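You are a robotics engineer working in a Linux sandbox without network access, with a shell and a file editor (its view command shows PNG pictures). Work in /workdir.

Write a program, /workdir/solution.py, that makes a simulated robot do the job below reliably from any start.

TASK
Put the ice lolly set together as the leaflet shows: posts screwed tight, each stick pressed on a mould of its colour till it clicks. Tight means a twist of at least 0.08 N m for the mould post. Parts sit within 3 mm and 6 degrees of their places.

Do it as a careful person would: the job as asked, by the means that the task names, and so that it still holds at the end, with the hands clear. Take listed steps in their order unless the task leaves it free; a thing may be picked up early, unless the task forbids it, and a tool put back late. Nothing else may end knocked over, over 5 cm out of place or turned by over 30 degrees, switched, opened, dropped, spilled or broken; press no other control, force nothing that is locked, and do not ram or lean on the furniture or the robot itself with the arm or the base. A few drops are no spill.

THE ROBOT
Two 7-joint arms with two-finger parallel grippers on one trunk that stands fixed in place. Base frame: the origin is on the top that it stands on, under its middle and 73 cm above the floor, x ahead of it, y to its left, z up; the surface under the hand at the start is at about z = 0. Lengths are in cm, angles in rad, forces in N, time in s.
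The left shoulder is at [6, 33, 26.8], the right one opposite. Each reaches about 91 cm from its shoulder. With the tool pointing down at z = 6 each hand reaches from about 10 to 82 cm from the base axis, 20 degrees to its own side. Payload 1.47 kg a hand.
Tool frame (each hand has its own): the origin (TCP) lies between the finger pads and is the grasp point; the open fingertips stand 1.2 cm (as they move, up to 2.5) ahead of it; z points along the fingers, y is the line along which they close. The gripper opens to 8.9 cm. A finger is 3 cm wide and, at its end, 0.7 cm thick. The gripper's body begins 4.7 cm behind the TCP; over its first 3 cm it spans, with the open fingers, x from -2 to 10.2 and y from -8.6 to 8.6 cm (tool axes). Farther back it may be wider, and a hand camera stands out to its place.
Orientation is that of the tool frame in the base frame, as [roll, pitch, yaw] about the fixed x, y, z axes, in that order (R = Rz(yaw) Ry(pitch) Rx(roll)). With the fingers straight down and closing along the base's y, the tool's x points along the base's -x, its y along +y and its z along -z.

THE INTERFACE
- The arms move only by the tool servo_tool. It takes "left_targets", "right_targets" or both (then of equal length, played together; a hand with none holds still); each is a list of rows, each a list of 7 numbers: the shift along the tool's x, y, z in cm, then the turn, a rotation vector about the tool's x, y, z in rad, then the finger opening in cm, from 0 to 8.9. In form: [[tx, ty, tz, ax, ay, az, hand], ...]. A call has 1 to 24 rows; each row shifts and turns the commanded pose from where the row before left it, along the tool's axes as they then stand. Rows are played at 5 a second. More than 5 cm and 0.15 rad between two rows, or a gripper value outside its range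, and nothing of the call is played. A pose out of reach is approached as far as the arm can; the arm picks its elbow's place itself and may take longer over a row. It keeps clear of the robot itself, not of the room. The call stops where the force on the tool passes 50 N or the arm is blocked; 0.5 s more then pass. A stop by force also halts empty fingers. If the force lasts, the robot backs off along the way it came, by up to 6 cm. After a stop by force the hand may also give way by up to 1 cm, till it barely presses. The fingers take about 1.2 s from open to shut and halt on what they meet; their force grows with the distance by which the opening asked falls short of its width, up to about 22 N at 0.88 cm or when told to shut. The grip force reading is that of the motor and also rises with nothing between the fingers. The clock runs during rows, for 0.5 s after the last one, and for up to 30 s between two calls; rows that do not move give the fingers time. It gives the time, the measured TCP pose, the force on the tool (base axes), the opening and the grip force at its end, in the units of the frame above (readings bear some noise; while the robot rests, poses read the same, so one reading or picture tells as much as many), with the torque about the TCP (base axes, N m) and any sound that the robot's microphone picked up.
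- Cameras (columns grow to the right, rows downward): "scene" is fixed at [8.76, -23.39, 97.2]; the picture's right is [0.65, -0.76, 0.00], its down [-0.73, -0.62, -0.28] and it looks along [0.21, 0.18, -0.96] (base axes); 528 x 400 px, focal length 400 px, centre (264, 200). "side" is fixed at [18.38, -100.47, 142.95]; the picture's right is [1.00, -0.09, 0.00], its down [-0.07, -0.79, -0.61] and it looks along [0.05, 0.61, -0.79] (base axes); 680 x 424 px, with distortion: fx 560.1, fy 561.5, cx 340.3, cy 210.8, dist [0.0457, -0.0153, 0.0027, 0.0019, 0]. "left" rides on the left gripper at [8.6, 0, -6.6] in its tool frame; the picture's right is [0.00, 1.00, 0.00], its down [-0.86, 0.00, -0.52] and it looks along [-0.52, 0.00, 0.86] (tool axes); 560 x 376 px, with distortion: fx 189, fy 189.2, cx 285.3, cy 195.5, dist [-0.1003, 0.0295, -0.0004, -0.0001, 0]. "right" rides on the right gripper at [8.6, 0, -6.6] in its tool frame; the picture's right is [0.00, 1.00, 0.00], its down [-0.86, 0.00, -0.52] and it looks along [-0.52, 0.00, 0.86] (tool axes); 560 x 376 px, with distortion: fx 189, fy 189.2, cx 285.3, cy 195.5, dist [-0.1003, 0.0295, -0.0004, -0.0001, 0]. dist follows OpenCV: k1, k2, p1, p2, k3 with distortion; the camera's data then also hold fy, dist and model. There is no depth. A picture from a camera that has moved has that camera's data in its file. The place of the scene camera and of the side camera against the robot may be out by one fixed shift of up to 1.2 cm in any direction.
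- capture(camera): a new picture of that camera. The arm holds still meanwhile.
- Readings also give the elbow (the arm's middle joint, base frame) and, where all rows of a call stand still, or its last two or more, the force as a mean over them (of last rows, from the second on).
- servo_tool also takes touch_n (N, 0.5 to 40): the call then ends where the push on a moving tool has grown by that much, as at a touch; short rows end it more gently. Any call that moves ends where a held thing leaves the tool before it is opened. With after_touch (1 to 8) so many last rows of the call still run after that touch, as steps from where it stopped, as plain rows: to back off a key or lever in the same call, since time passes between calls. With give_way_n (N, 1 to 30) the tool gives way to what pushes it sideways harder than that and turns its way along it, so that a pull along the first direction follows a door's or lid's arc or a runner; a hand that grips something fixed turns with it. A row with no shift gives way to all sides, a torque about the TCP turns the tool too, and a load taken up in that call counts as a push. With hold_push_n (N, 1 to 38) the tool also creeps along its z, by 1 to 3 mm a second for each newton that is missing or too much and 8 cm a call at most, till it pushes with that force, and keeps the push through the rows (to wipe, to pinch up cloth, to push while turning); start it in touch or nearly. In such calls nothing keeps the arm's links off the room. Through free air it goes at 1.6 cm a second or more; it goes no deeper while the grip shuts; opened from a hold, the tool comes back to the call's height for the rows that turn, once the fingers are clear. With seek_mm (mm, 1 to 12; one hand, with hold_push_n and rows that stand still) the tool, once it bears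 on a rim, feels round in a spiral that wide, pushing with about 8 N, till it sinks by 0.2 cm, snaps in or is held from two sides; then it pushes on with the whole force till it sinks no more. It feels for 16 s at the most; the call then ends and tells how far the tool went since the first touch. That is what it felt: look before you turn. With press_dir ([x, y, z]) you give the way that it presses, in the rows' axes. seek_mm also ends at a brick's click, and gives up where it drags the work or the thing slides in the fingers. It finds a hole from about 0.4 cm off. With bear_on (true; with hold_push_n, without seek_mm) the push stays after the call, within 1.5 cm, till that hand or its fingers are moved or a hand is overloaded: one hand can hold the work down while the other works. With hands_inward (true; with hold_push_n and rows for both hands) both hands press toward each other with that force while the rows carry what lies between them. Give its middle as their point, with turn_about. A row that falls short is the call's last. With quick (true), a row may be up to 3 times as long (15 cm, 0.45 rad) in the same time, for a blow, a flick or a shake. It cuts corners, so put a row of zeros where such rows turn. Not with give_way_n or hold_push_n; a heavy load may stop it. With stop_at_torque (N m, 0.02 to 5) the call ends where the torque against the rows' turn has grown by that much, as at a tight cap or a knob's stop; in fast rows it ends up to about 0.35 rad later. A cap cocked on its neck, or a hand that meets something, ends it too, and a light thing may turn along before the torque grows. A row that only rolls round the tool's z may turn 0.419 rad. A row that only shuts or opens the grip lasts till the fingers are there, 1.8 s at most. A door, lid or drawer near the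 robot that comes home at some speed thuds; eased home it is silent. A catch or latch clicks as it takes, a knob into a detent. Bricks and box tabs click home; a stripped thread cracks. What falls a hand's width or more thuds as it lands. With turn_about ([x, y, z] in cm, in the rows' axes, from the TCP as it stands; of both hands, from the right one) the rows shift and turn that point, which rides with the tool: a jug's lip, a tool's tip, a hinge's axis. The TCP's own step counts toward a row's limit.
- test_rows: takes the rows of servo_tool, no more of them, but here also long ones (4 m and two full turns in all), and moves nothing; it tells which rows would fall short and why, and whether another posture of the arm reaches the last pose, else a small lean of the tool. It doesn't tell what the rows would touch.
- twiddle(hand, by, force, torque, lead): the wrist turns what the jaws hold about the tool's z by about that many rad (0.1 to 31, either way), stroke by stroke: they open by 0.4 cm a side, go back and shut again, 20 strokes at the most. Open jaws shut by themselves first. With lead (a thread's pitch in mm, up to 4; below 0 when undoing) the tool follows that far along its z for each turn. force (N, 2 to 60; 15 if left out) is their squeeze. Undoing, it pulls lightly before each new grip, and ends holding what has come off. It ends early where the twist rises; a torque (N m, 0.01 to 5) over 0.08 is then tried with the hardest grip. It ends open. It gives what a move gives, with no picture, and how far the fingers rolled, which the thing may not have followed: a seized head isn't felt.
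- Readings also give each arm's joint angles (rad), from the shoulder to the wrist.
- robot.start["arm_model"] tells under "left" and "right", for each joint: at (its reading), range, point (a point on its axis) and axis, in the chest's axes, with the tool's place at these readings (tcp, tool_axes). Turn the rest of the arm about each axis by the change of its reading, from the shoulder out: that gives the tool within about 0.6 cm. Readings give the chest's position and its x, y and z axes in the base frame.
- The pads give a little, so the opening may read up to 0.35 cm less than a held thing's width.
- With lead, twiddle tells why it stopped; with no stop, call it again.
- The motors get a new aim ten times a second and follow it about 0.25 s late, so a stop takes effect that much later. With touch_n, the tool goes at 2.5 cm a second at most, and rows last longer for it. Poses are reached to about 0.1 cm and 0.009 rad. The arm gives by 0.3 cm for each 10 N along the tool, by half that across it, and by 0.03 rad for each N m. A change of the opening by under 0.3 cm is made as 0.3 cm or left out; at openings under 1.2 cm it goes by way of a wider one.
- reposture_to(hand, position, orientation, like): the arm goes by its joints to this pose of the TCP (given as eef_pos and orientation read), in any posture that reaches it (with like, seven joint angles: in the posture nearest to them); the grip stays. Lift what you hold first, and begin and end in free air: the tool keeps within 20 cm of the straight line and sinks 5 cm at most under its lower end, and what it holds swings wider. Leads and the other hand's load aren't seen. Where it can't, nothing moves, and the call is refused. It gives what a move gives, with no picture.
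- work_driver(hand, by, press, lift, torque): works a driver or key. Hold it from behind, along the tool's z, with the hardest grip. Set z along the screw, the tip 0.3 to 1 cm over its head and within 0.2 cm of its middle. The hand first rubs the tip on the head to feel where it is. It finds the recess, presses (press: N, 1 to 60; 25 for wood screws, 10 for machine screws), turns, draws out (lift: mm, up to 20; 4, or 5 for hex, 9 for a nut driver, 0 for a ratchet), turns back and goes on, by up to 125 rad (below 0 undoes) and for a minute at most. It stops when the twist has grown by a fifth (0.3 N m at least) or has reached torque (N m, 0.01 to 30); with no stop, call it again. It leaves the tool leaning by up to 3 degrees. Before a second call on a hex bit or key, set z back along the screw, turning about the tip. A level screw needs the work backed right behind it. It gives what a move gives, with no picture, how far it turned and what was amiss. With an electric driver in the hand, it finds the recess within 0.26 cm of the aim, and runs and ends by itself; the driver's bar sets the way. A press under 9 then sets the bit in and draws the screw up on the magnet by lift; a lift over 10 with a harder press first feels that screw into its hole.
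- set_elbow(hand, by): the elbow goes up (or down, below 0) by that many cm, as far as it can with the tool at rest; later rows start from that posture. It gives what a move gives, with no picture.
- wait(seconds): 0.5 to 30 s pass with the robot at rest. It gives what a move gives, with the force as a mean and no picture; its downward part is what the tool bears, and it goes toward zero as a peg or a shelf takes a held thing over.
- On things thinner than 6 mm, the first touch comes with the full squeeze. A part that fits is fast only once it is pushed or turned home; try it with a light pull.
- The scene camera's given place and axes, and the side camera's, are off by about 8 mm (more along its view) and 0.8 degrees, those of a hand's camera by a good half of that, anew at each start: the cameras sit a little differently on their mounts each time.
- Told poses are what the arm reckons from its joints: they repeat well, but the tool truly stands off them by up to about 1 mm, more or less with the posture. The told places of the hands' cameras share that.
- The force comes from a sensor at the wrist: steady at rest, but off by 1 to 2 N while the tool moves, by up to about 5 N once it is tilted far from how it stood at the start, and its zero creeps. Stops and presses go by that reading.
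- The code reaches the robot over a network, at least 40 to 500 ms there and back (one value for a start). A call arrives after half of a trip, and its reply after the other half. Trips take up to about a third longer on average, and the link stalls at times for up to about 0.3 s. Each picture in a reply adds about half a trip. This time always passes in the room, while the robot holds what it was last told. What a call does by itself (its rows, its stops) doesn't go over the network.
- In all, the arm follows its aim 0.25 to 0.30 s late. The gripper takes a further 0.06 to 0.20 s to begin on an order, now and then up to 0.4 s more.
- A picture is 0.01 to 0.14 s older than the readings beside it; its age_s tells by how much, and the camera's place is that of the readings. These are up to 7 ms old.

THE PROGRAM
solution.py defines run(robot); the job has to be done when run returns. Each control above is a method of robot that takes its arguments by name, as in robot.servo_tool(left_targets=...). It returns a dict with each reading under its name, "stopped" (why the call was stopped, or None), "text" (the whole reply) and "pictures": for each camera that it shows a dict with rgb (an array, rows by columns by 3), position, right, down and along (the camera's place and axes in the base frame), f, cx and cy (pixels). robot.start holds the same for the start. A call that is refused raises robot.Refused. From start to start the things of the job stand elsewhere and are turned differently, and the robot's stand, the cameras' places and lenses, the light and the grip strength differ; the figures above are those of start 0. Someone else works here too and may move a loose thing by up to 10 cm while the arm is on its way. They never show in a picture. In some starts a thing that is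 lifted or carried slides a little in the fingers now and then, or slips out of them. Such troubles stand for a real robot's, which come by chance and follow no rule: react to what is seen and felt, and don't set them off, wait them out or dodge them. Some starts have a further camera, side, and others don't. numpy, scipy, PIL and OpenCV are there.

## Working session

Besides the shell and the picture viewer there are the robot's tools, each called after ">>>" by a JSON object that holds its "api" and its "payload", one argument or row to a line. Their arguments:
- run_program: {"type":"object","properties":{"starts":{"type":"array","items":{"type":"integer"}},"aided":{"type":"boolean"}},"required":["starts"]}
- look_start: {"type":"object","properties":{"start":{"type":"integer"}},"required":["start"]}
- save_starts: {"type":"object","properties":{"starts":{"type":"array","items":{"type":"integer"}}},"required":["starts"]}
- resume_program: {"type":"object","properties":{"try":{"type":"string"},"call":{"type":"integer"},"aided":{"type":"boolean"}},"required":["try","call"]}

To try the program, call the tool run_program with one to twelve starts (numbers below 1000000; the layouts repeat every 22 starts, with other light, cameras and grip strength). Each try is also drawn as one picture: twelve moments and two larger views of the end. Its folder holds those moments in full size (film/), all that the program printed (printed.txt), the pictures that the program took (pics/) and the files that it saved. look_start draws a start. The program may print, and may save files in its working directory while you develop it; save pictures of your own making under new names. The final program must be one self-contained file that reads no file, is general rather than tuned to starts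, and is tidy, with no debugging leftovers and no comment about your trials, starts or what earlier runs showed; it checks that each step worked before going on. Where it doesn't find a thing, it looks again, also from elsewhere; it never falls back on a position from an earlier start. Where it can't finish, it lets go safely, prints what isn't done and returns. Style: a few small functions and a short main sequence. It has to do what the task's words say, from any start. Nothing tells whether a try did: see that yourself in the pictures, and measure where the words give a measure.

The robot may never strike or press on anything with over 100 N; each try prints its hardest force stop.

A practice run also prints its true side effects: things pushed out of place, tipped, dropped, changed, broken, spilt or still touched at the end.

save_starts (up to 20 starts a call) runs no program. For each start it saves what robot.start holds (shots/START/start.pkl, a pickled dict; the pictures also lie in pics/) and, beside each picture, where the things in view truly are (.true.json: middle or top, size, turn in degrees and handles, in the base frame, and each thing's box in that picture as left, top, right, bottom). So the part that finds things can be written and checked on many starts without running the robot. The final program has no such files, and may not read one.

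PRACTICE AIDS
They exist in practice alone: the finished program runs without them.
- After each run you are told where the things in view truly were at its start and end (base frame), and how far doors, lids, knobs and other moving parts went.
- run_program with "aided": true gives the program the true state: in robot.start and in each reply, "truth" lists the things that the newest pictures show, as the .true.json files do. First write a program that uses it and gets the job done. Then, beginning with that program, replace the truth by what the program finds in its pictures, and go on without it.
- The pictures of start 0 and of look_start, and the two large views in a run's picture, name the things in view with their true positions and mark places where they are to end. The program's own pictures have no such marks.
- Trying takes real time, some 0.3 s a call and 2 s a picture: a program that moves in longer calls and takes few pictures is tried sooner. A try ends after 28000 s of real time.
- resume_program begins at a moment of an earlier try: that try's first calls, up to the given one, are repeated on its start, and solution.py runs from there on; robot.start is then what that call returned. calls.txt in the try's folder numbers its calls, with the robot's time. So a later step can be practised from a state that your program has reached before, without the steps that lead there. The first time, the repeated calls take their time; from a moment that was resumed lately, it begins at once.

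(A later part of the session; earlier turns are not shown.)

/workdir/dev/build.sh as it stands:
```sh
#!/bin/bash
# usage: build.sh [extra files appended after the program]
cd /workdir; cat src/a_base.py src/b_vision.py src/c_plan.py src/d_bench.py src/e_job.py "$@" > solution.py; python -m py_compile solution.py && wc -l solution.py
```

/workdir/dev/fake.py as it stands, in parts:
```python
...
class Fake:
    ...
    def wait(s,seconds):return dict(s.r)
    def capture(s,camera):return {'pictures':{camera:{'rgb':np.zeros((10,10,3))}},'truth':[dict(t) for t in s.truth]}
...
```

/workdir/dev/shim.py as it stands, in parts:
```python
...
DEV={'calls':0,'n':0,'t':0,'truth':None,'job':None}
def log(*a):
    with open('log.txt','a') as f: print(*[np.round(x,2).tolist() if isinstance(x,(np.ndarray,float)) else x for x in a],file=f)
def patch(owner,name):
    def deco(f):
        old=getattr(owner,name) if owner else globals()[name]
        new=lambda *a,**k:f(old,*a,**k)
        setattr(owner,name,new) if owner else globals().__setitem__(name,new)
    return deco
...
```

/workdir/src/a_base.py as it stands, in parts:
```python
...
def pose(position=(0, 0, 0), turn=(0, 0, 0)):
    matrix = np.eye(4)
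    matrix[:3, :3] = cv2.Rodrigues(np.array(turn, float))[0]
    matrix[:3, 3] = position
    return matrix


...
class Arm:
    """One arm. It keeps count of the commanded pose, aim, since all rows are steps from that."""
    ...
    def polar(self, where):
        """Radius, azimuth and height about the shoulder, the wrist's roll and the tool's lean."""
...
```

>>> {"api": "run_program", "payload": {
  "starts": [46,54,55],
  "aided": true
}}

```text
start 46: the program ran to its end; ended at 439 s after 206 calls; force stops 0; side effects: none; picture: runs/036_start46/film.png
truly, at the start (base frame, cm): mould base middle [22.7, -0.8, 1.0], turned -87.0 degrees; mould deck middle [39.0, -1.4, 2.2], turned -102.0 degrees; lolly mould middle [24.0, 23.2, 4.8], turned -97.0 degrees; lolly mould middle [31.0, 31.4, 4.8], turned -97.0 degrees; lolly mould middle [25.0, 32.2, 4.8], turned -97.0 degrees; lolly mould middle [35.9, 21.8, 4.8], turned -97.0 degrees; lolly mould middle [37.0, 30.7, 4.8], turned -97.0 degrees; lolly mould middle [29.9, 22.5, 4.8], turned -97.0 degrees; mould post middle [42.2, 15.1, 3.7], turned 124.0 degrees; mould post middle [47.3, -19.0, 3.7], turned 70.0 degrees; lolly stick middle [34.5, -22.0, 5.9], turned -103.0 degrees; lolly stick middle [26.6, -29.3, 5.9], turned -103.0 degrees; lolly stick middle [32.4, -30.7, 5.9], turned -103.0 degrees; lolly stick middle [22.9, -19.2, 5.9], turned -103.0 degrees; lolly stick middle [20.8, -27.9, 5.9], turned -103.0 degrees; lolly stick middle [28.7, -20.6, 5.9], turned -103.0 degrees
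truly, at the end (base frame, cm): mould base middle [23.9, -0.1, 1.0], turned -83.0 degrees; mould deck middle [39.0, -1.4, 2.2], turned -102.0 degrees; lolly mould middle [24.0, 23.2, 4.8], turned -97.0 degrees; lolly mould middle [31.0, 31.4, 4.8], turned -97.0 degrees; lolly mould middle [25.0, 32.2, 4.8], turned -97.0 degrees; lolly mould middle [35.9, 21.8, 4.8], turned -97.0 degrees; lolly mould middle [37.0, 30.7, 4.8], turned -97.0 degrees; lolly mould middle [29.9, 22.5, 4.8], turned -97.0 degrees; mould post middle [22.7, 9.7, 4.5], turned 118.0 degrees; mould post middle [28.4, -14.7, 1.0], turned -114.0 degrees; lolly stick middle [34.5, -22.0, 5.9], turned -103.0 degrees; lolly stick middle [26.6, -29.3, 5.9], turned -103.0 degrees; lolly stick middle [32.4, -30.7, 5.9], turned -103.0 degrees; lolly stick middle [22.9, -19.2, 5.9], turned -103.0 degrees; lolly stick middle [20.8, -27.9, 5.9], turned -103.0 degrees; lolly stick middle [28.7, -20.6, 5.9], turned -103.0 degrees
Stopped, as no hand can take a post to its place. Not in place: white deck, orange mould, orange mould, yellow mould, yellow mould, purple mould, purple mould, orange stick, orange stick, yellow stick, yellow stick, purple stick, purple stick, grey post

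start 54: the program ran to its end; ended at 299 s after 154 calls; force stops 0; side effects: none; picture: runs/036_start54/film.png
truly, at the start (base frame, cm): mould base middle [22.5, -35.3, 1.0], turned -94.0 degrees; mould deck middle [37.3, -36.0, 2.2], turned -87.0 degrees; lolly mould middle [15.7, -16.1, 4.8], turned -87.0 degrees; lolly mould middle [21.3, -6.9, 4.8], turned -87.0 degrees; lolly mould middle [15.3, -7.1, 4.8], turned -87.0 degrees; lolly mould middle [27.7, -15.6, 4.8], turned -87.0 degrees; lolly mould middle [27.3, -6.6, 4.8], turned -87.0 degrees; lolly mould middle [21.7, -15.9, 4.8], turned -87.0 degrees; mould post middle [39.5, -15.7, 3.7], turned 108.0 degrees; mould post middle [35.6, -56.0, 3.7], turned 92.0 degrees; lolly stick middle [17.1, -55.3, 5.9], turned -98.0 degrees; lolly stick middle [9.9, -63.4, 5.9], turned -98.0 degrees; lolly stick middle [15.9, -64.2, 5.9], turned -98.0 degrees; lolly stick middle [5.2, -53.7, 5.9], turned -98.0 degrees; lolly stick middle [4.0, -62.6, 5.9], turned -98.0 degrees; lolly stick middle [11.1, -54.5, 5.9], turned -98.0 degrees
truly, at the end (base frame, cm): mould base middle [36.3, -25.6, 1.3], turned -108.0 degrees; mould deck middle [45.4, -32.8, 2.2], turned -93.0 degrees; lolly mould middle [17.0, -14.5, 4.8], turned -77.0 degrees; lolly mould middle [20.9, -4.4, 4.8], turned -77.0 degrees; lolly mould middle [15.0, -5.8, 4.8], turned -77.0 degrees; lolly mould middle [28.8, -11.8, 4.8], turned -77.0 degrees; lolly mould middle [26.7, -3.0, 4.8], turned -77.0 degrees; lolly mould middle [22.9, -13.2, 4.8], turned -77.0 degrees; mould post middle [39.4, -16.1, 5.0], turned 93.0 degrees; mould post middle [35.6, -56.0, 3.7], turned 92.0 degrees; lolly stick middle [17.1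, -55.3, 5.9], turned -98.0 degrees; lolly stick middle [9.9, -63.4, 5.9], turned -98.0 degrees; lolly stick middle [15.9, -64.2, 5.9], turned -98.0 degrees; lolly stick middle [5.2, -53.7, 5.9], turned -98.0 degrees; lolly stick middle [4.0, -62.6, 5.9], turned -98.0 degrees; lolly stick middle [11.1, -54.5, 5.9], turned -98.0 degrees
Stopped, as a white deck is not found. Not in place: white deck, orange mould, orange mould, yellow mould, yellow mould, purple mould, purple mould, orange stick, orange stick, yellow stick, yellow stick, purple stick, purple stick, grey post, grey post

start 55: the program ran to its end; ended at 548 s after 374 calls; force stops 0; side effects: none; picture: runs/036_start55/film.png
truly, at the start (base frame, cm): mould base middle [22.1, -0.4, 1.0], turned -89.0 degrees; mould deck middle [41.3, -2.5, 2.2], turned -79.0 degrees; lolly mould middle [23.4, 19.2, 4.8], turned -99.0 degrees; lolly mould middle [30.7, 27.2, 4.8], turned -99.0 degrees; lolly mould middle [24.8, 28.1, 4.8], turned -99.0 degrees; lolly mould middle [35.2, 17.4, 4.8], turned -99.0 degrees; lolly mould middle [36.6, 26.3, 4.8], turned -99.0 degrees; lolly mould middle [29.3, 18.3, 4.8], turned -99.0 degrees; mould post middle [47.4, 13.4, 3.7], turned 79.0 degrees; mould post middle [42.1, -20.0, 3.7], turned 121.0 degrees; lolly stick middle [32.6, -21.8, 5.9], turned -79.0 degrees; lolly stick middle [28.5, -31.7, 5.9], turned -79.0 degrees; lolly stick middle [34.4, -30.6, 5.9], turned -79.0 degrees; lolly stick middle [20.9, -24.0, 5.9], turned -79.0 degrees; lolly stick middle [22.6, -32.9, 5.9], turned -79.0 degrees; lolly stick middle [26.8, -22.9, 5.9], turned -79.0 degrees
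truly, at the end (base frame, cm): mould base middle [22.3, -0.4, 1.0], turned -82.0 degrees; mould deck middle [22.3, -0.3, 7.2], turned -82.0 degrees; lolly mould middle [22.9, 19.4, 4.8], turned -99.0 degrees; lolly mould middle [24.1, 5.5, 5.6], turned -82.0 degrees; lolly mould middle [29.3, 5.2, 1.4], turned 10.0 degrees; lolly mould middle [19.8, -0.7, 5.6], turned -82.0 degrees; lolly mould middle [20.4, -6.2, 5.6], turned -82.0 degrees; lolly mould middle [32.0, 9.7, 1.2], turned -145.0 degrees; mould post middle [21.0, 9.4, 4.5], turned 19.0 degrees; mould post middle [23.6, -10.2, 4.5], turned 168.0 degrees; lolly stick middle [32.6, -21.8, 5.9], turned -79.0 degrees; lolly stick middle [28.5, -31.7, 5.9], turned -79.0 degrees; lolly stick middle [34.4, -30.6, 5.9], turned -79.0 degrees; lolly stick middle [20.9, -24.0, 5.9], turned -79.0 degrees; lolly stick middle [22.6, -32.9, 5.9], turned -79.0 degrees; lolly stick middle [26.8, -22.9, 5.9], turned -79.0 degrees
```

```bash
cd /workdir && grep -E "DROP|TROUBLE|Error|END" runs/036_*/log.txt | grep -v "left the tool" | cut -c1-220; echo "FORCE='stick'" > dev/extra.py; dev/build.sh dev/shim.py dev/droplab.py dev/extra.py
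```

```text
runs/036_start46/log.txt:   TROUBLE 246.6 the grey post does not come tight ['run', 'attempt', 'mount', 'screw']
runs/036_start46/log.txt:   TROUBLE 304.5 no hand can take a post to its place ['run', 'attempt', 'mount', 'next_part']
runs/036_start46/log.txt:   TROUBLE 361.7 no hand can take a post to its place ['run', 'attempt', 'mount', 'next_part']
runs/036_start46/log.txt:   TROUBLE 421.0 no hand can take a post to its place ['run', 'attempt', 'mount', 'next_part']
runs/036_start46/log.txt:   TROUBLE 421.0 no hand can take a post to its place ['_run_code', '<module>', 'run', 'attempt']
runs/036_start46/log.txt:END 438.9 cpu 28.2 ['white deck', 'orange mould', 'orange mould', 'yellow mould', 'yellow mould', 'purple mould', 'purple mould', 'orange stick', 'orange stick', 'yellow stick', 'yellow stick', '
runs/036_start54/log.txt:   TROUBLE 149.3 the grey post does not go into its place ['run', 'attempt', 'mount', 'bring']
runs/036_start54/log.txt:   TROUBLE 200.3 a white deck is not found ['attempt', 'survey', 'find_all', 'find']
runs/036_start54/log.txt:   TROUBLE 244.7 a white deck is not found ['attempt', 'survey', 'find_all', 'find']
runs/036_start54/log.txt:   TROUBLE 289.3 a white deck is not found ['attempt', 'survey', 'find_all', 'find']
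runs/036_start54/log.txt:   TROUBLE 289.3 a white deck is not found ['_run_code', '<module>', 'run', 'attempt']
runs/036_start54/log.txt:END 299.2 cpu 8.19 ['white deck', 'orange mould', 'orange mould', 'yellow mould', 'yellow mould', 'purple mould', 'purple mould', 'orange stick', 'orange stick', 'yellow stick', 'yellow stick', '
runs/036_start55/log.txt:   DROP yellow mould [26.87, 3.66, 20.47]
runs/036_start55/log.txt:DROPPED yellow mould pics 23 [([28.9, 12.2, 4.2], -89.0, 0)]
runs/036_start55/log.txt:   DROP orange mould [25.15, 9.32, 18.24]
runs/036_start55/log.txt:DROPPED orange mould pics 36 [([22.9, 19.4, 4.8], -99.0, 12), ([28.9, 12.2, 4.2], -89.0, 0)]
runs/036_start55/log.txt:   DROP purple mould [26.06, -5.3, 18.42]
runs/036_start55/log.txt:DROPPED purple mould pics 52 [([22.9, 19.4, 4.8], -99.0, 12), ([29.3, 5.2, 1.4], 10.0, 84), ([32.0, 9.7, 1.2], -145.0, 85)]
1250 solution.py
```

>>> {"api": "run_program", "payload": {
  "starts": [51,52,56,57],
  "aided": true
}}

```text
start 51: the program ran to its end; ended at 533 s after 370 calls; force stops 0; side effects: none; picture: runs/037_start51/film.png
truly, at the start (base frame, cm): mould base middle [22.7, -20.9, 1.0], turned -85.0 degrees; mould deck middle [41.6, -23.4, 2.2], turned -90.0 degrees; lolly mould middle [11.3, -3.1, 4.8], turned -84.0 degrees; lolly mould middle [16.3, 6.5, 4.8], turned -84.0 degrees; lolly mould middle [10.4, 5.8, 4.8], turned -84.0 degrees; lolly mould middle [23.3, -1.8, 4.8], turned -84.0 degrees; lolly mould middle [22.3, 7.1, 4.8], turned -84.0 degrees; lolly mould middle [17.3, -2.5, 4.8], turned -84.0 degrees; mould post middle [39.1, -8.5, 3.7], turned 111.0 degrees; mould post middle [38.8, -42.4, 3.7], turned 95.0 degrees; lolly stick middle [30.1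, -39.8, 5.9], turned -90.0 degrees; lolly stick middle [24.0, -48.8, 5.9], turned -90.0 degrees; lolly stick middle [30.0, -48.8, 5.9], turned -90.0 degrees; lolly stick middle [18.1, -39.8, 5.9], turned -90.0 degrees; lolly stick middle [18.0, -48.8, 5.9], turned -90.0 degrees; lolly stick middle [24.1, -39.8, 5.9], turned -90.0 degrees
truly, at the end (base frame, cm): mould base middle [25.4, -19.7, 1.0], turned -68.0 degrees; mould deck middle [25.5, -19.6, 7.2], turned -68.0 degrees; lolly mould middle [11.3, -3.1, 4.8], turned -84.0 degrees; lolly mould middle [20.9, -15.5, 5.6], turned -68.0 degrees; lolly mould middle [22.9, -20.5, 5.6], turned -68.0 degrees; lolly mould middle [27.8, -18.6, 5.6], turned -68.0 degrees; lolly mould middle [29.9, -23.8, 5.6], turned -68.0 degrees; lolly mould middle [25.0, -25.8, 5.6], turned -68.0 degrees; mould post middle [29.1, -28.9, 4.5], turned 105.0 degrees; mould post middle [21.7, -10.5, 4.5], turned 170.0 degrees; lolly stick middle [30.1, -39.8, 5.9], turned -90.0 degrees; lolly stick middle [24.0, -48.8, 5.9], turned -90.0 degrees; lolly stick middle [30.0, -48.8, 5.9], turned -90.0 degrees; lolly stick middle [18.1, -39.8, 5.9], turned -90.0 degrees; lolly stick middle [18.0, -48.8, 5.9], turned -90.0 degrees; lolly stick middle [24.1, -39.8, 5.9], turned -90.0 degrees
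Stopped, as no hand can take a mould to its place. Not in place: orange mould, orange stick, orange stick, yellow stick, yellow stick, purple stick, purple stick

start 52: the program ran to its end; ended at 1016 s after 542 calls; force stops 0; side effects: none; picture: runs/037_start52/film.png
truly, at the start (base frame, cm): mould base middle [24.3, -32.7, 1.0], turned -102.0 degrees; mould deck middle [43.3, -31.0, 2.2], turned -91.0 degrees; lolly mould middle [18.6, -9.6, 4.8], turned -102.0 degrees; lolly mould middle [26.4, -2.1, 4.8], turned -102.0 degrees; lolly mould middle [20.5, -0.8, 4.8], turned -102.0 degrees; lolly mould middle [30.3, -12.2, 4.8], turned -102.0 degrees; lolly mould middle [32.2, -3.4, 4.8], turned -102.0 degrees; lolly mould middle [24.4, -10.9, 4.8], turned -102.0 degrees; mould post middle [40.9, -6.8, 3.7], turned 66.0 degrees; mould post middle [47.4, -46.9, 3.7], turned 87.0 degrees; lolly stick middle [26.1, -52.2, 5.9], turned -96.0 degrees; lolly stick middle [19.2, -60.6, 5.9], turned -96.0 degrees; lolly stick middle [25.2, -61.1, 5.9], turned -96.0 degrees; lolly stick middle [14.2, -51.0, 5.9], turned -96.0 degrees; lolly stick middle [13.3, -60.0, 5.9], turned -96.0 degrees; lolly stick middle [20.1, -51.6, 5.9], turned -96.0 degrees
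truly, at the end (base frame, cm): mould base middle [27.0, -33.5, 1.0], turned -101.0 degrees; mould deck middle [27.0, -33.5, 7.2], turned -101.0 degrees; lolly mould middle [25.6, -27.6, 5.6], turned -102.0 degrees; lolly mould middle [30.7, -28.7, 5.6], turned -101.0 degrees; lolly mould middle [29.7, -34.1, 5.6], turned -101.0 degrees; lolly mould middle [24.6, -32.9, 5.6], turned -102.0 degrees; lolly mould middle [23.4, -38.6, 5.6], turned -101.0 degrees; lolly mould middle [28.5, -39.6, 5.6], turned -101.0 degrees; mould post middle [25.0, -43.2, 4.5], turned 14.0 degrees; mould post middle [28.9, -23.8, 4.5], turned 159.0 degrees; lolly stick middle [30.7, -28.5, 9.3], turned -101.0 degrees; lolly stick middle [19.2, -60.3, 5.9], turned -95.0 degrees; lolly stick middle [29.6, -34.2, 9.3], turned -102.0 degrees; lolly stick middle [14.2, -51.2, 5.9], turned -96.0 degrees; lolly stick middle [34.0, -60.5, 1.6], turned 108.0 degrees; lolly stick middle [23.4, -38.7, 9.3], turned -102.0 degrees

start 56: the program ran to its end; ended at 380 s after 216 calls; force stops 0; side effects: none; picture: runs/037_start56/film.png
truly, at the start (base frame, cm): mould base middle [23.2, -33.7, 1.0], turned -60.0 degrees; mould deck middle [41.5, -29.1, 2.2], turned -92.0 degrees; lolly mould middle [15.6, -6.2, 4.8], turned -99.0 degrees; lolly mould middle [23.0, 1.7, 4.8], turned -99.0 degrees; lolly mould middle [17.0, 2.6, 4.8], turned -99.0 degrees; lolly mould middle [27.4, -8.2, 4.8], turned -99.0 degrees; lolly mould middle [28.9, 0.7, 4.8], turned -99.0 degrees; lolly mould middle [21.5, -7.2, 4.8], turned -99.0 degrees; mould post middle [43.9, -14.0, 3.7], turned 89.0 degrees; mould post middle [41.7, -46.2, 3.7], turned 59.0 degrees; lolly stick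 middle [23.1, -53.7, 5.9], turned -84.0 degrees; lolly stick middle [18.1, -63.2, 5.9], turned -84.0 degrees; lolly stick middle [24.1, -62.6, 5.9], turned -84.0 degrees; lolly stick middle [11.2, -54.9, 5.9], turned -84.0 degrees; lolly stick middle [12.1, -63.8, 5.9], turned -84.0 degrees; lolly stick middle [17.2, -54.3, 5.9], turned -84.0 degrees
truly, at the end (base frame, cm): mould base middle [27.3, -33.0, 1.0], turned -70.0 degrees; mould deck middle [41.5, -29.1, 2.2], turned -92.0 degrees; lolly mould middle [15.6, -6.2, 4.8], turned -99.0 degrees; lolly mould middle [23.0, 1.7, 4.8], turned -99.0 degrees; lolly mould middle [17.0, 2.6, 4.8], turned -99.0 degrees; lolly mould middle [27.4, -8.2, 4.8], turned -99.0 degrees; lolly mould middle [28.9, 0.7, 4.8], turned -99.0 degrees; lolly mould middle [21.5, -7.2, 4.8], turned -99.0 degrees; mould post middle [26.0, -41.0, 1.4], turned 36.0 degrees; mould post middle [41.7, -46.2, 3.7], turned 56.0 degrees; lolly stick middle [23.1, -53.7, 5.9], turned -84.0 degrees; lolly stick middle [18.1, -63.2, 5.9], turned -84.0 degrees; lolly stick middle [24.1, -62.6, 5.9], turned -84.0 degrees; lolly stick middle [11.2, -54.9, 5.9], turned -84.0 degrees; lolly stick middle [12.1, -63.8, 5.9], turned -84.0 degrees; lolly stick middle [17.2, -54.3, 5.9], turned -84.0 degrees
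Stopped, as no hand can take a post to its place. Not in place: white deck, orange mould, orange mould, yellow mould, yellow mould, purple mould, purple mould, orange stick, orange stick, yellow stick, yellow stick, purple stick, purple stick, grey post

start 57: the program ran to its end; ended at 994 s after 603 calls; force stops 0; side effects: none; picture: runs/037_start57/film.png
truly, at the start (base frame, cm): mould base middle [22.7, -23.2, 1.0], turned -100.0 degrees; mould deck middle [40.8, -22.3, 2.2], turned -88.0 degrees; lolly mould middle [14.9, 0.9, 4.8], turned -70.0 degrees; lolly mould middle [17.5, 11.4, 4.8], turned -70.0 degrees; lolly mould middle [11.9, 9.4, 4.8], turned -70.0 degrees; lolly mould middle [26.2, 5.0, 4.8], turned -70.0 degrees; lolly mould middle [23.1, 13.5, 4.8], turned -70.0 degrees; lolly mould middle [20.6, 3.0, 4.8], turned -70.0 degrees; mould post middle [44.8, -1.2, 3.7], turned 82.0 degrees; mould post middle [46.4, -41.1, 3.7], turned 79.0 degrees; lolly stick middle [29.7, -41.9, 5.9], turned -86.0 degrees; lolly stick middle [24.4, -51.3, 5.9], turned -86.0 degrees; lolly stick middle [30.4, -50.9, 5.9], turned -86.0 degrees; lolly stick middle [17.8, -42.7, 5.9], turned -86.0 degrees; lolly stick middle [18.4, -51.7, 5.9], turned -86.0 degrees; lolly stick middle [23.7, -42.3, 5.9], turned -86.0 degrees
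truly, at the end (base frame, cm): mould base middle [26.7, -23.5, 1.0], turned -82.0 degrees; mould deck middle [26.7, -23.6, 7.2], turned -82.0 degrees; lolly mould middle [23.4, -18.5, 5.6], turned -79.0 degrees; lolly mould middle [28.7, -17.7, 5.6], turned -82.0 degrees; lolly mould middle [24.2, -24.0, 5.6], turned -79.0 degrees; lolly mould middle [29.4, -23.2, 5.6], turned -80.0 degrees; lolly mould middle [25.0, -29.5, 5.6], turned -82.0 degrees; lolly mould middle [30.1, -28.8, 5.6], turned -82.0 degrees; mould post middle [28.1, -33.3, 4.5], turned 71.0 degrees; mould post middle [25.4, -13.7, 4.5], turned 124.0 degrees; lolly stick middle [28.6, -17.6, 9.3], turned -82.0 degrees; lolly stick middle [24.4, -51.1, 5.9], turned -87.0 degrees; lolly stick middle [29.4, -23.2, 9.3], turned -82.0 degrees; lolly stick middle [42.7, -35.9, 1.6], turned -24.0 degrees; lolly stick middle [30.1, -28.7, 9.3], turned -83.0 degrees; lolly stick middle [23.8, -42.0, 5.9], turned -81.0 degrees
```

```bash
cd /workdir && grep -E "DROP|TROUBLE|Error|END|SEEK|pressed" runs/037_*/log.txt | grep -v "left the tool" | cut -c6-220
```

```text
037_start51/log.txt:   SEEK [0.1, -0.05, 0.34] stopped in row 4 (right hand): it sank and bears again, or is held fro
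037_start51/log.txt:   SEEK [0.15, -0.04, 0.31] 
037_start51/log.txt:   TROUBLE 392.3 no hand can take a mould to its place ['run', 'attempt', 'mount', 'next_part']
037_start51/log.txt:   TROUBLE 435.5 no hand can take a mould to its place ['run', 'attempt', 'mount', 'next_part']
037_start51/log.txt:   TROUBLE 480.4 no hand can take a mould to its place ['run', 'attempt', 'mount', 'next_part']
037_start51/log.txt:   TROUBLE 522.1 no hand can take a mould to its place ['run', 'attempt', 'mount', 'next_part']
037_start51/log.txt:   TROUBLE 522.1 no hand can take a mould to its place ['_run_code', '<module>', 'run', 'attempt']
037_start51/log.txt:END 532.9 cpu 23.66 ['orange mould', 'orange stick', 'orange stick', 'yellow stick', 'yellow stick', 'purple stick', 'purple stick']
037_start52/log.txt:   SEEK [-0.04, -0.13, 0.39] 
037_start52/log.txt:   SEEK [0.06, 0.07, 0.38] 
037_start52/log.txt:   DROP yellow stick [17.18, -49.85, 19.0]
037_start52/log.txt:DROPPED yellow stick pics 42 []
037_start52/log.txt:   SEEK [-0.05, -0.14, -0.02] stopped in row 4 (right hand): it sank and bears again, or is held fro
037_start52/log.txt:   pressed [-0.05, -0.14, -0.02] 1.5
037_start52/log.txt:   SEEK [-0.08, 0.03, 0.03] stopped in row 4 (right hand): it sank and bears again, or is held fro
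037_start52/log.txt:   pressed [-0.08, 0.03, 0.03] 1.9
037_start52/log.txt:   DROP purple stick [28.35, -39.44, 20.45]
037_start52/log.txt:DROPPED purple stick pics 61 [([34.0, -60.5, 1.6], 108.0, 103)]
037_start52/log.txt:   DROP orange stick [27.5, -49.55, 19.26]
037_start52/log.txt:DROPPED orange stick pics 74 [([34.0, -60.5, 1.6], 108.0, 103)]
037_start52/log.txt:   SEEK [0.12, -0.08, 0.37] stopped in row 4 (right hand): it sank and bears again, or is held fro
037_start52/log.txt:   pressed [0.12, -0.08, 0.37] 1.8
037_start52/log.txt:END 1015.7 cpu 15.59 []
037_start56/log.txt:   SEEK [-0.08, -0.4, 0.33] stopped in row 4 (right hand): it sank and bears again, or is held fro
037_start56/log.txt:DROPPED grey post pics 16 [([31.9, -42.4, 4.9], -119.0, 18), ([41.7, -46.2, 3.7], 59.0, 0)]
037_start56/log.txt:   TROUBLE 209.8 the set does not stay put ['attempt', 'mount', 'bring', 'line_up']
037_start56/log.txt:   TROUBLE 260.6 no hand can take a post to its place ['run', 'attempt', 'mount', 'next_part']
037_start56/log.txt:   TROUBLE 312.7 no hand can take a post to its place ['run', 'attempt', 'mount', 'next_part']
037_start56/log.txt:   TROUBLE 364.9 no hand can take a post to its place ['run', 'attempt', 'mount', 'next_part']
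037_start56/log.txt:   TROUBLE 364.9 no hand can take a post to its place ['_run_code', '<module>', 'run', 'attempt']
037_start56/log.txt:END 379.6 cpu 28.87 ['white deck', 'orange mould', 'orange mould', 'yellow mould', 'yellow mould', 'purple mould', 'purple mould', 'orange stick', 'orange stick', 'yellow stick', 'yellow stick', 
037_start57/log.txt:   SEEK [0.01, -0.1, 0.36] 
037_start57/log.txt:   TROUBLE 424.7 the right arm was halted: out of reach ['mount', 'bring', 'lower', 'play']
037_start57/log.txt:   DROP yellow stick [28.96, -22.88, 20.66]
037_start57/log.txt:DROPPED yellow stick pics 57 [([42.7, -35.9, 1.6], -24.0, 103)]
037_start57/log.txt:   DROP purple stick [29.65, -28.27, 20.53]
037_start57/log.txt:DROPPED purple stick pics 70 [([42.7, -35.9, 1.6], -24.0, 103)]
037_start57/log.txt:   SEEK [-0.07, 0.21, -0.09] stopped in row 4 (right hand): it sank and bears again, or is held fro
037_start57/log.txt:   pressed [-0.07, 0.21, -0.09] 1.3
037_start57/log.txt:   SEEK [-0.06, 0.03, -0.1] stopped in row 4 (right hand): it sank and bears again, or is held fro
037_start57/log.txt:   pressed [-0.06, 0.03, -0.1] 2.1
037_start57/log.txt:   DROP orange stick [29.75, -41.28, 24.67]
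037_start57/log.txt:DROPPED orange stick pics 89 [([42.7, -35.9, 1.6], -24.0, 103)]
037_start57/log.txt:   SEEK [-0.02, 0.07, -0.06] stopped in row 4 (right hand): it sank and bears again, or is held fro
037_start57/log.txt:   pressed [-0.02, 0.07, -0.06] 2.1
037_start57/log.txt:END 993.4 cpu 23.16 []
```

```bash
cd /workdir && for r in 036_start46 036_start54 037_start56; do echo "=== $r"; awk '/TROUBLE/{c++} c<2' runs/$r/log.txt | grep -v -E "^      (orange|yellow|purple)|calibrate|reposture" | cut -c1-170 | head -48; done
```

```text
=== 036_start46
survey 82.9 cpu 3.63 pic 12
      blue base [22.73, -0.89, 0.51] 93 
      white deck [39.05, -1.53, 2.21] 78 
      grey post [42.13, 15.16, 3.7] 42 
      grey post [47.39, -19.3, 3.7] 61 
  SLIDE [22.73, -0.89, 0.01] 92.99 -> [22.73, -0.89] 92.99
t 82.9 post call 35
  plan grey post left 1.9 [40.29, -0.46, 6.5, 1.2, 0.0, -0.0] [28.96, -0.98, 7.31, 1.55, -0.0, -0.0]
   fit approach 12 q 0.83 d 0.41 e [-0.07, -0.17, -0.0, 0.0, 0.0]
   gripped 1.89
   fit regard 13 q 0.39 d 0.15 e [-0.11, -0.11, 0.04, 0.0, 0.0]
   fit track 13 q 0.73 d 0.01 e [0.05, -0.09, -0.03, -0.18, 0.0]
   lower 2.4 True [-0.02, -0.0, 0.9] 0.2
   SEEK [0.02, -0.29, 0.36] 
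   lower 0.76 True [-0.03, -0.27, 0.35] 0.5
   screwed 18.86
   fit track 14 q 0.74 d 0.01 BIG [0.06, -0.27, -0.01, 0.34, 0.0]
t 193.1 post call 87
  plan grey post right 1.9 [43.6, 0.32, 6.5, 1.26, -0.0, 0.0] [28.86, 0.85, 7.34, 1.38, -0.0, -0.0]
   fit approach 15 q 0.78 d 0.47 e [0.12, -0.09, 0.0, 0.0, 0.0]
   gripped 1.89
   fit regard 16 q 0.76 d 0.08 e [0.06, 0.02, 0.08, 0.0, 0.0]
   fit track 16 q 0.72 d 0.33 e [0.06, -0.22, 0.0, 0.58, 0.0]
   lower 2.4 True [-0.0, 0.07, 1.03] 0.8
   SEEK [-0.48, 0.13, 0.32] stopped in row 4 (right hand): it sank and bears again, or is held fro
   lower 0.72 True [-0.48, 0.13, 0.32] -0.2
   TROUBLE 246.6 the grey post does not come tight ['run', 'attempt', 'mount', 'screw']
survey 304.5 cpu 7.37 pic 29
      blue base [24.01, -0.19, 0.51] 97 
      white deck [39.02, -1.48, 2.2] 78 
      grey post [28.48, -14.66, 1.33] 66 LIES
t 304.5 post call 145
  NOPLAN grey post [25.08, -13.18, 1.35]
=== 036_start54
survey 72.6 cpu 3.31 pic 12
      blue base [22.43, -35.27, 0.5] 86 
      white deck [37.21, -36.02, 2.21] 92 
      grey post [39.51, -15.47, 3.7] 39 
      grey post [35.47, -56.1, 3.7] 31 
  SLIDE [22.43, -35.27, 0.0] 85.67 -> [23.93, -34.27] 85.67
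   fit track 12 q 0.7 d 0.01 e [-0.0, 0.01, -0.03, 0.02, 0.0]
  SLIDE [23.7, -34.49, 0.02] 85.02 -> [23.7, -34.49] 85.02
t 96.4 post call 43
  plan grey post right 1.9 [37.81, 0.48, 6.5, 0.2, -0.0, -0.0] [20.36, 0.42, 7.32, 0.01, -0.0, 0.0]
   fit approach 13 q 0.58 d 0.74 e [-0.03, -0.11, 0.0, 0.0, 0.0]
   gripped 1.88
   fit regard 14 q 0.36 d 0.07 e [-0.11, -0.1, 0.04, 0.0, 0.0]
   fit track 14 q 0.79 d 0.05 e [0.02, 0.01, -0.01, -0.01, 0.0]
   lower 2.4 True [0.12, 0.02, 2.55] 1.3
   SEEK [0.11, 0.12, 2.56] 
   lower 2.96 True [0.07, 0.11, 2.56] 0.7
   SEEK [0.15, 0.08, 2.56] 
   lower 2.96 True [0.08, 0.09, 2.56] 0.5
   TROUBLE 149.3 the grey post does not go into its place ['run', 'attempt', 'mount', 'bring']
   lower 6.8 True [17.22, 1.65, 3.24] -1.2
=== 037_start56
survey 72.7 cpu 3.79 pic 12
      blue base [23.11, -33.82, 0.51] 120 
      white deck [41.45, -29.2, 2.21] 88 
      grey post [43.91, -13.98, 3.69] 44 
      grey post [41.59, -46.45, 3.7] 40 
  SLIDE [23.11, -33.82, 0.01] 119.62 -> [26.11, -32.82] 102.43
   fit track 12 q 0.63 d 0.01 e [0.07, -0.06, -0.03, 0.02, 0.0]
  SLIDE [25.07, -33.06, 0.02] 112.02 -> [26.07, -32.06] 103.43
   fit track 13 q 0.61 d 0.01 e [0.15, -0.03, -0.02, -0.39, 0.0]
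  SLIDE [25.95, -32.34, 0.03] 107.61 -> [26.45, -32.34] 104.75
t 105.0 post call 48
  plan grey post right 1.9 [42.41, 0.46, 6.49, 0.3, -0.0, -0.0] [24.56, -0.36, 7.34, 0.15, -0.0, -0.0]
   fit approach 14 q 0.68 d 0.88 e [-0.06, -0.21, -0.01, 0.0, 0.0]
   gripped 1.88
   fit regard 15 q 0.73 d 0.11 e [-0.2, 0.06, -0.08, 0.0, 0.0]
   fit track 15 q 0.64 d 0.18 e [0.15, -0.06, -0.01, -0.42, 0.0]
   lower 2.4 True [0.03, -0.05, 0.98] 0.3
   SEEK [-0.08, -0.4, 0.33] stopped in row 4 (right hand): it sank and bears again, or is held fro
   lower 0.73 True [-0.01, -0.41, 0.33] 0.5
   STOP 145.2 servo_tool stopped in row 7 (right hand): the held thing left the tool; the commanded pose is now the measured one
   TROUBLE 145.2 the right arm was halted: stopped in row 7 (right hand): the held thing left the tool; the commanded pose is now the measured one ['attempt', 'mount', 's
survey 192.4 cpu 0.32 pic 28
      blue base [25.95, -32.36, 0.54] 108 
      white deck [41.45, -29.2, 2.21] 88 
      grey post [28.9, -41.84, 7.42] -12 
      grey post [41.59, -46.45, 3.7] 40 
DROPPED grey post pics 16 [([31.9, -42.4, 4.9], -119.0, 18), ([41.7, -46.2, 3.7], 59.0, 0)]
t 192.4 post call 106
  plan grey post right 1.9 [38.05, -0.36, 6.5, 2.11, 0.0, 0.0] [24.56, -0.37, 7.35, 2.24, -0.0, -0.0]
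   fit approach 28 q 0.8 d 0.32 e [-0.0, -0.18, 0.0, 0.0, 0.0]
   gripped 1.88
   fit regard 29 q 0.66 d 0.05 e [0.02, -0.1, 0.06, 0.0, 0.0]
   fit track 29 q 0.36 d 0.25 BIG [2.02, -5.52, -0.03, 0.15, 0.0]
   fit regard 30 q 0.61 d 0.18 e [0.07, -0.17, -0.03, 0.0, 0.0]
   fit track 30 q 0.42 d 0.06 BIG [-0.2, -0.27, -0.05, -0.25, 0.0]
   fit regard 31 q 0.74 d 0.13 e [0.02, -0.15, 0.03, 0.0, 0.0]
   fit track 31 q 0.32 d 0.08 BIG [2.5, -6.85, -0.03, -0.06, 0.0]
```

View /workdir/runs/036_start54/film.png

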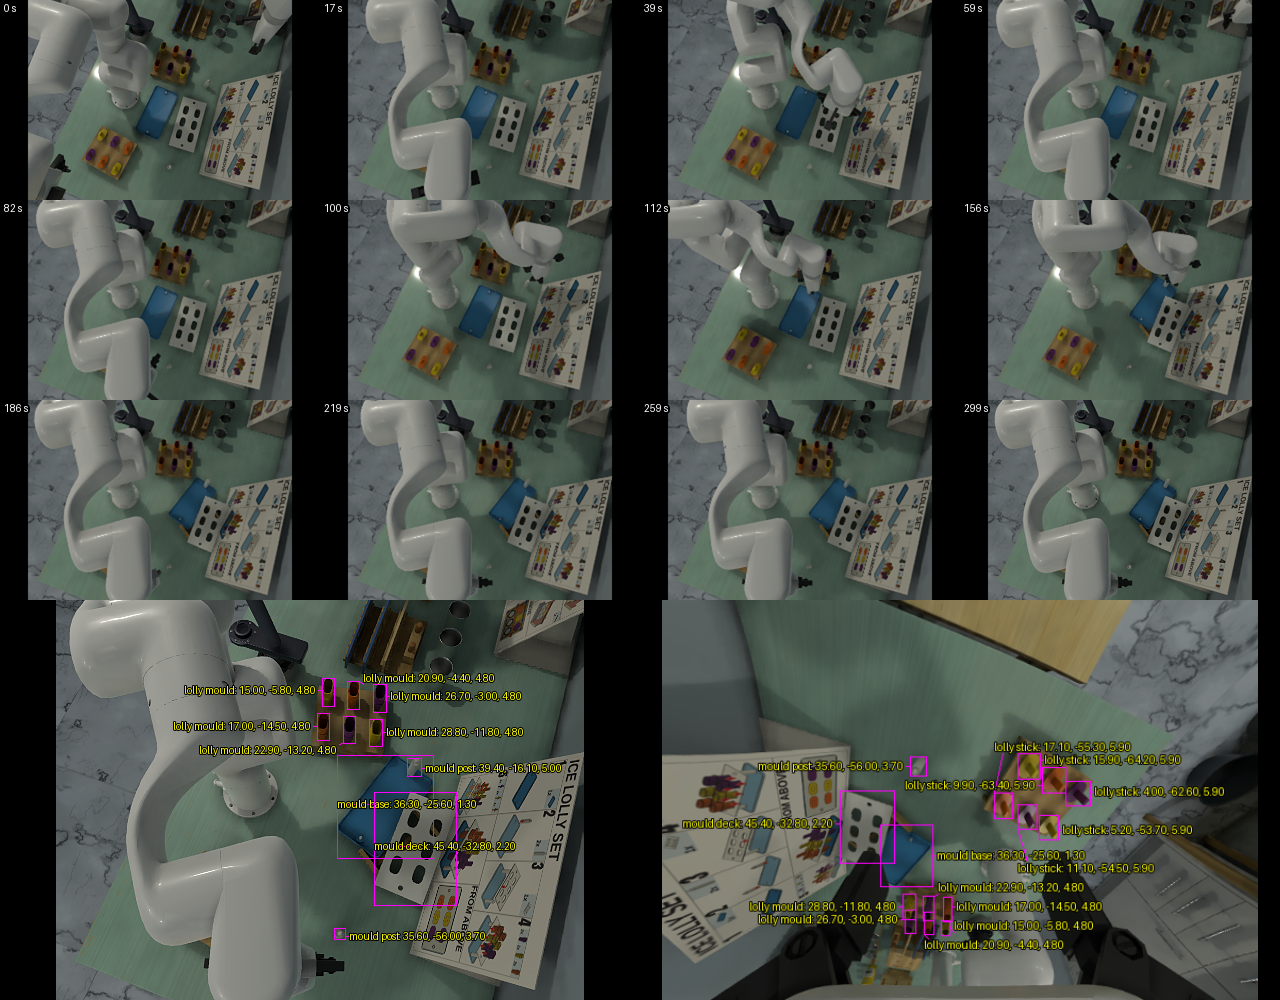

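```bash
cd /workdir && awk '$2>118 && $2<150' runs/037_start56/calls.txt | awk '{printf "%s:%s:%s ",$1,$2,substr($4,1,3)}'; echo; echo; awk '$2>205 && $2<250' runs/036_start46/calls.txt | awk '{printf "%s:%s:%s ",$1,$2,substr($4,1,3)}'; echo; grep -B9 -A3 "does not come tight" runs/029_start34/log.txt | cut -c1-150; echo; cat runs/02[6-9]_*/log.txt runs/03[0-7]_*/log.txt | grep -A3 "lower 2.4" | grep -E "SEEK" | awk -F'[][]' '{split($2,a,","); printf "%.2f/%.2f ", sqrt(a[1]^2+a[2]^2), a[3]}' | fold -w 200
cat > dev/watch.py <<'EOF'

# ==== true poses after each call while a post is set and screwed
@patch(Arm,'read')
def _(old,s,reply):
    old(s,reply);st=[f.name for f in traceback.extract_stack()]
    if ('screw' in st and DEV.setdefault('w',0)<WATCH or 'bring' in st and 'take' not in st) and 'look' not in st:
        DEV['w']=DEV.get('w',0)+('screw' in st)
        tr=s.robot._r.capture(camera=s.side)['truth'];DEV['calls']+=1
        p=min([t for t in tr if t['name']=='mould post'],key=lambda t:norm(np.array(t['centre'][:2])-s.pose[:2,3]))
        b=[t for t in tr if t['name']=='mould base'][0]
        stud=min([np.array(b['centre'][:2])+k*9.9*np.array([np.cos(np.radians(b['yaw'])),np.sin(np.radians(b['yaw']))]) for k in(1,-1)],key=lambda q:norm(q-s.pose[:2,3]))
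        log('W',st[-4],s.pose[:3,3],'roll',float(s.polar(s.pose)[3]),'w',s.width,'F',reply[s.side+'_wrist_force'],'post',p['centre'],p['yaw'],p['tilt'],'stud',stud,b['tilt'])
EOF
```

```text
59:118.9:ser 60:120.0:ser 61:120.2:cap 62:121.6:ser 63:123.1:ser 64:131.3:ser 65:132.5:ser 66:133.7:ser 67:135.6:ser 68:136.6:ser 69:138.0:ser 70:140.7:ser 71:142.1:ser 72:143.3:ser 73:145.2:ser 74:146.9:wai 75:147.9:ser 76:149.3:ser 

94:207.1:ser 95:207.5:cap 96:209.3:ser 97:212.1:ser 98:213.8:ser 99:215.4:ser 100:218.0:ser 101:219.3:ser 102:219.8:cap 103:221.4:ser 104:223.1:ser 105:233.9:ser 106:235.3:ser 107:236.7:ser 108:239.4:ser 109:240.7:ser 110:242.1:ser 111:245.1:ser 112:246.6:ser 113:248.6:wai 114:249.8:ser 
t 199.1 post
  plan grey post right 1.9 [38.02, -0.36, 6.5, 0.79, -0.0, 0.0] [25.29, -0.33, 7.36, 1.19, -0.0, -0.0]
   fit approach 17 q 0.67 d 0.27 e [-0.0, -0.03, -0.0, 0.0, 0.0]
   gripped 1.88
   fit regard 18 q 0.51 d 0.07 e [-0.04, 0.05, -0.01, 0.0, 0.0]
   fit track 18 q 0.69 d 0.09 e [0.06, 0.17, 0.04, 0.79, 0.0]
   lower 2.4 True [0.05, -0.04, 1.01] 0.5
   SEEK [0.05, 0.34, 0.21] 
   lower 0.61 False [0.03, 0.3, -0.37] -0.1
   TROUBLE 243.9 the grey post does not come tight ['run', 'attempt', 'mount', 'screw']
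    reposture_to right [-0.901, -0.326, -0.04, 1.993, -0.014, 1.477, -1.587]
survey 290.0 cpu 7.46 pic 31
      blue base [25.48, -32.19, 0.5] 106 

0.10/0.39 0.11/0.41 0.34/0.40 0.15/0.44 0.11/0.36 0.04/0.40 0.28/0.34 0.14/0.40 0.17/0.40 0.21/0.43 0.04/0.40 0.16/0.42 0.10/0.39 0.08/0.38 0.23/0.41 0.22/0.35 0.19/0.38 0.22/0.36 0.09/0.37 0.13/0.39 
0.34/0.21 0.15/0.37 0.20/0.39 0.22/0.40 0.23/0.41 0.16/0.41 0.09/0.42 0.20/0.36 0.09/0.42 0.23/0.40 0.14/0.34 0.09/0.39 0.25/0.42 0.03/0.39 0.38/0.31 0.13/0.37 0.28/0.37 0.05/0.33 0.15/0.38 0.09/0.33 
0.10/0.39 0.30/0.34 0.19/0.41 0.13/0.35 0.32/0.40 0.14/0.35 0.29/0.36 0.50/0.32 0.16/2.56 0.17/2.56 0.19/0.38 0.09/0.34 0.11/0.34 0.16/0.31 0.14/0.39 0.09/0.38 0.41/0.33 0.10/0.36 
```

```bash
cd /workdir && cat > dev/probe_post.py <<'EOF'

# ==== probe
def run(robot):
    arm=Arm(robot,'right');arm.opening=0
    def show(tag):
        r=robot.wait(seconds=.5);tr=robot.capture(camera='right')['truth']
        p=min([t for t in tr if t['name']=='mould post'],key=lambda t:norm(np.array(t['centre'][:2])-arm.pose[:2,3]))
        b=[t for t in tr if t['name']=='mould base'][0]
        stud=min([np.array(b['centre'][:2])+k*9.9*np.array([np.cos(np.radians(b['yaw'])),np.sin(np.radians(b['yaw']))]) for k in(1,-1)],key=lambda q:norm(q-arm.pose[:2,3]))
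        print(tag,r['right_eef_pos'],'w',r['right_grip_width'],'F',r['right_wrist_force'],'M',r['right_moment'],'post',p['centre'],p['yaw'],p['tilt'],'stud',stud.round(2),b['centre'],b['yaw'],b['tilt'])
    print(robot.start['stopped'],[l for l in robot.start['text'].split('\n') if 'seek' in l or 'touch' in l or 'felt' in l]);show('start')
EOF
dev/build.sh dev/probe_post.py
```

```text
1094 solution.py
```

>>> {"api": "resume_program", "payload": {
  "try": "037_start56",
  "call": 63,
  "aided": true
}}

```text
start 56: the program ran to its end; ended at 125 s after 2 calls; force stops 0; side effects: lolly post0 is still touched; picture: runs/038_start56/film.png
truly, at the start (base frame, cm): mould base middle [23.2, -33.7, 1.0], turned -60.0 degrees; mould deck middle [41.5, -29.1, 2.2], turned -92.0 degrees; lolly mould middle [15.6, -6.2, 4.8], turned -99.0 degrees; lolly mould middle [23.0, 1.7, 4.8], turned -99.0 degrees; lolly mould middle [17.0, 2.6, 4.8], turned -99.0 degrees; lolly mould middle [27.4, -8.2, 4.8], turned -99.0 degrees; lolly mould middle [28.9, 0.7, 4.8], turned -99.0 degrees; lolly mould middle [21.5, -7.2, 4.8], turned -99.0 degrees; mould post middle [43.9, -14.0, 3.7], turned 89.0 degrees; mould post middle [41.7, -46.2, 3.7], turned 59.0 degrees; lolly stick middle [23.1, -53.7, 5.9], turned -84.0 degrees; lolly stick middle [18.1, -63.2, 5.9], turned -84.0 degrees; lolly stick middle [24.1, -62.6, 5.9], turned -84.0 degrees; lolly stick middle [11.2, -54.9, 5.9], turned -84.0 degrees; lolly stick middle [12.1, -63.8, 5.9], turned -84.0 degrees; lolly stick middle [17.2, -54.3, 5.9], turned -84.0 degrees
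truly, at the end (base frame, cm): mould base middle [25.8, -32.3, 1.0], turned -72.0 degrees; mould deck middle [41.5, -29.1, 2.2], turned -92.0 degrees; lolly mould middle [15.6, -6.2, 4.8], turned -99.0 degrees; lolly mould middle [23.0, 1.7, 4.8], turned -99.0 degrees; lolly mould middle [17.0, 2.6, 4.8], turned -99.0 degrees; lolly mould middle [27.4, -8.2, 4.8], turned -99.0 degrees; lolly mould middle [28.9, 0.7, 4.8], turned -99.0 degrees; lolly mould middle [21.5, -7.2, 4.8], turned -99.0 degrees; mould post middle [29.1, -41.9, 5.6], turned 28.0 degrees; mould post middle [41.7, -46.2, 3.7], turned 59.0 degrees; lolly stick middle [23.1, -53.7, 5.9], turned -84.0 degrees; lolly stick middle [18.1, -63.2, 5.9], turned -84.0 degrees; lolly stick middle [24.1, -62.6, 5.9], turned -84.0 degrees; lolly stick middle [11.2, -54.9, 5.9], turned -84.0 degrees; lolly stick middle [12.1, -63.8, 5.9], turned -84.0 degrees; lolly stick middle [17.2, -54.3, 5.9], turned -84.0 degrees
stopped in row 4 (right hand): the force on the tool changed by as much as was asked; the commanded pose now lies on the row's line, as far along as the tool got []
start [28.88, -41.88, 8.44] w 1.88 F [-0.1, 0.1, -0.2] M [-0.02, -0.02, 0.01] post [29.1, -41.9, 5.6] 28.0 2 stud [ 28.86 -41.72] [25.8, -32.3, 1.0] -72.0 0
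```

>>> {"api": "resume_program", "payload": {
  "try": "037_start56",
  "call": 64,
  "aided": true
}}

```text
start 56: the program ran to its end; ended at 133 s after 2 calls; force stops 0; side effects: lolly post0 is still touched; picture: runs/039_start56/film.png
truly, at the start (base frame, cm): mould base middle [23.2, -33.7, 1.0], turned -60.0 degrees; mould deck middle [41.5, -29.1, 2.2], turned -92.0 degrees; lolly mould middle [15.6, -6.2, 4.8], turned -99.0 degrees; lolly mould middle [23.0, 1.7, 4.8], turned -99.0 degrees; lolly mould middle [17.0, 2.6, 4.8], turned -99.0 degrees; lolly mould middle [27.4, -8.2, 4.8], turned -99.0 degrees; lolly mould middle [28.9, 0.7, 4.8], turned -99.0 degrees; lolly mould middle [21.5, -7.2, 4.8], turned -99.0 degrees; mould post middle [43.9, -14.0, 3.7], turned 89.0 degrees; mould post middle [41.7, -46.2, 3.7], turned 59.0 degrees; lolly stick middle [23.1, -53.7, 5.9], turned -84.0 degrees; lolly stick middle [18.1, -63.2, 5.9], turned -84.0 degrees; lolly stick middle [24.1, -62.6, 5.9], turned -84.0 degrees; lolly stick middle [11.2, -54.9, 5.9], turned -84.0 degrees; lolly stick middle [12.1, -63.8, 5.9], turned -84.0 degrees; lolly stick middle [17.2, -54.3, 5.9], turned -84.0 degrees
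truly, at the end (base frame, cm): mould base middle [25.5, -32.6, 1.0], turned -74.0 degrees; mould deck middle [41.5, -29.1, 2.2], turned -92.0 degrees; lolly mould middle [15.6, -6.2, 4.8], turned -99.0 degrees; lolly mould middle [23.0, 1.7, 4.8], turned -99.0 degrees; lolly mould middle [17.0, 2.6, 4.8], turned -99.0 degrees; lolly mould middle [27.4, -8.2, 4.8], turned -99.0 degrees; lolly mould middle [28.9, 0.7, 4.8], turned -99.0 degrees; lolly mould middle [21.5, -7.2, 4.8], turned -99.0 degrees; mould post middle [28.9, -42.2, 5.0], turned 30.0 degrees; mould post middle [41.7, -46.2, 3.7], turned 59.0 degrees; lolly stick middle [23.1, -53.7, 5.9], turned -84.0 degrees; lolly stick middle [18.1, -63.2, 5.9], turned -84.0 degrees; lolly stick middle [24.1, -62.6, 5.9], turned -84.0 degrees; lolly stick middle [11.2, -54.9, 5.9], turned -84.0 degrees; lolly stick middle [12.1, -63.8, 5.9], turned -84.0 degrees; lolly stick middle [17.2, -54.3, 5.9], turned -84.0 degrees
stopped in row 4 (right hand): it sank and bears again, or is held from two sides; the commanded pose is now the measured one ['the right tool went since the first touch: [-0.39, -0.28, -0.67]']
start [28.64, -42.19, 7.72] w 1.88 F [-0.3, 0.3, 0.2] M [-0.03, -0.02, 0.0] post [28.9, -42.2, 5.0] 30.0 9 stud [ 28.23 -42.12] [25.5, -32.6, 1.0] -74.0 0
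```

>>> {"api": "resume_program", "payload": {
  "try": "037_start56",
  "call": 67,
  "aided": true
}}

```text
start 56: the program ran to its end; ended at 137 s after 2 calls; force stops 0; side effects: lolly post0 is still touched; picture: runs/040_start56/film.png
truly, at the start (base frame, cm): mould base middle [23.2, -33.7, 1.0], turned -60.0 degrees; mould deck middle [41.5, -29.1, 2.2], turned -92.0 degrees; lolly mould middle [15.6, -6.2, 4.8], turned -99.0 degrees; lolly mould middle [23.0, 1.7, 4.8], turned -99.0 degrees; lolly mould middle [17.0, 2.6, 4.8], turned -99.0 degrees; lolly mould middle [27.4, -8.2, 4.8], turned -99.0 degrees; lolly mould middle [28.9, 0.7, 4.8], turned -99.0 degrees; lolly mould middle [21.5, -7.2, 4.8], turned -99.0 degrees; mould post middle [43.9, -14.0, 3.7], turned 89.0 degrees; mould post middle [41.7, -46.2, 3.7], turned 59.0 degrees; lolly stick middle [23.1, -53.7, 5.9], turned -84.0 degrees; lolly stick middle [18.1, -63.2, 5.9], turned -84.0 degrees; lolly stick middle [24.1, -62.6, 5.9], turned -84.0 degrees; lolly stick middle [11.2, -54.9, 5.9], turned -84.0 degrees; lolly stick middle [12.1, -63.8, 5.9], turned -84.0 degrees; lolly stick middle [17.2, -54.3, 5.9], turned -84.0 degrees
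truly, at the end (base frame, cm): mould base middle [26.1, -32.4, 1.0], turned -73.0 degrees; mould deck middle [41.5, -29.1, 2.2], turned -92.0 degrees; lolly mould middle [15.6, -6.2, 4.8], turned -99.0 degrees; lolly mould middle [23.0, 1.7, 4.8], turned -99.0 degrees; lolly mould middle [17.0, 2.6, 4.8], turned -99.0 degrees; lolly mould middle [27.4, -8.2, 4.8], turned -99.0 degrees; lolly mould middle [28.9, 0.7, 4.8], turned -99.0 degrees; lolly mould middle [21.5, -7.2, 4.8], turned -99.0 degrees; mould post middle [28.6, -42.3, 5.0], turned -95.0 degrees; mould post middle [41.7, -46.2, 3.7], turned 59.0 degrees; lolly stick middle [23.1, -53.7, 5.9], turned -84.0 degrees; lolly stick middle [18.1, -63.2, 5.9], turned -84.0 degrees; lolly stick middle [24.1, -62.6, 5.9], turned -84.0 degrees; lolly stick middle [11.2, -54.9, 5.9], turned -84.0 degrees; lolly stick middle [12.1, -63.8, 5.9], turned -84.0 degrees; lolly stick middle [17.2, -54.3, 5.9], turned -84.0 degrees
None []
start [28.69, -42.19, 7.74] w 1.88 F [-1.8, 1.1, 8.3] M [0.05, 0.07, 0.0] post [28.6, -42.3, 5.0] -95.0 10 stud [ 28.99 -41.87] [26.1, -32.4, 1.0] -73.0 0
```

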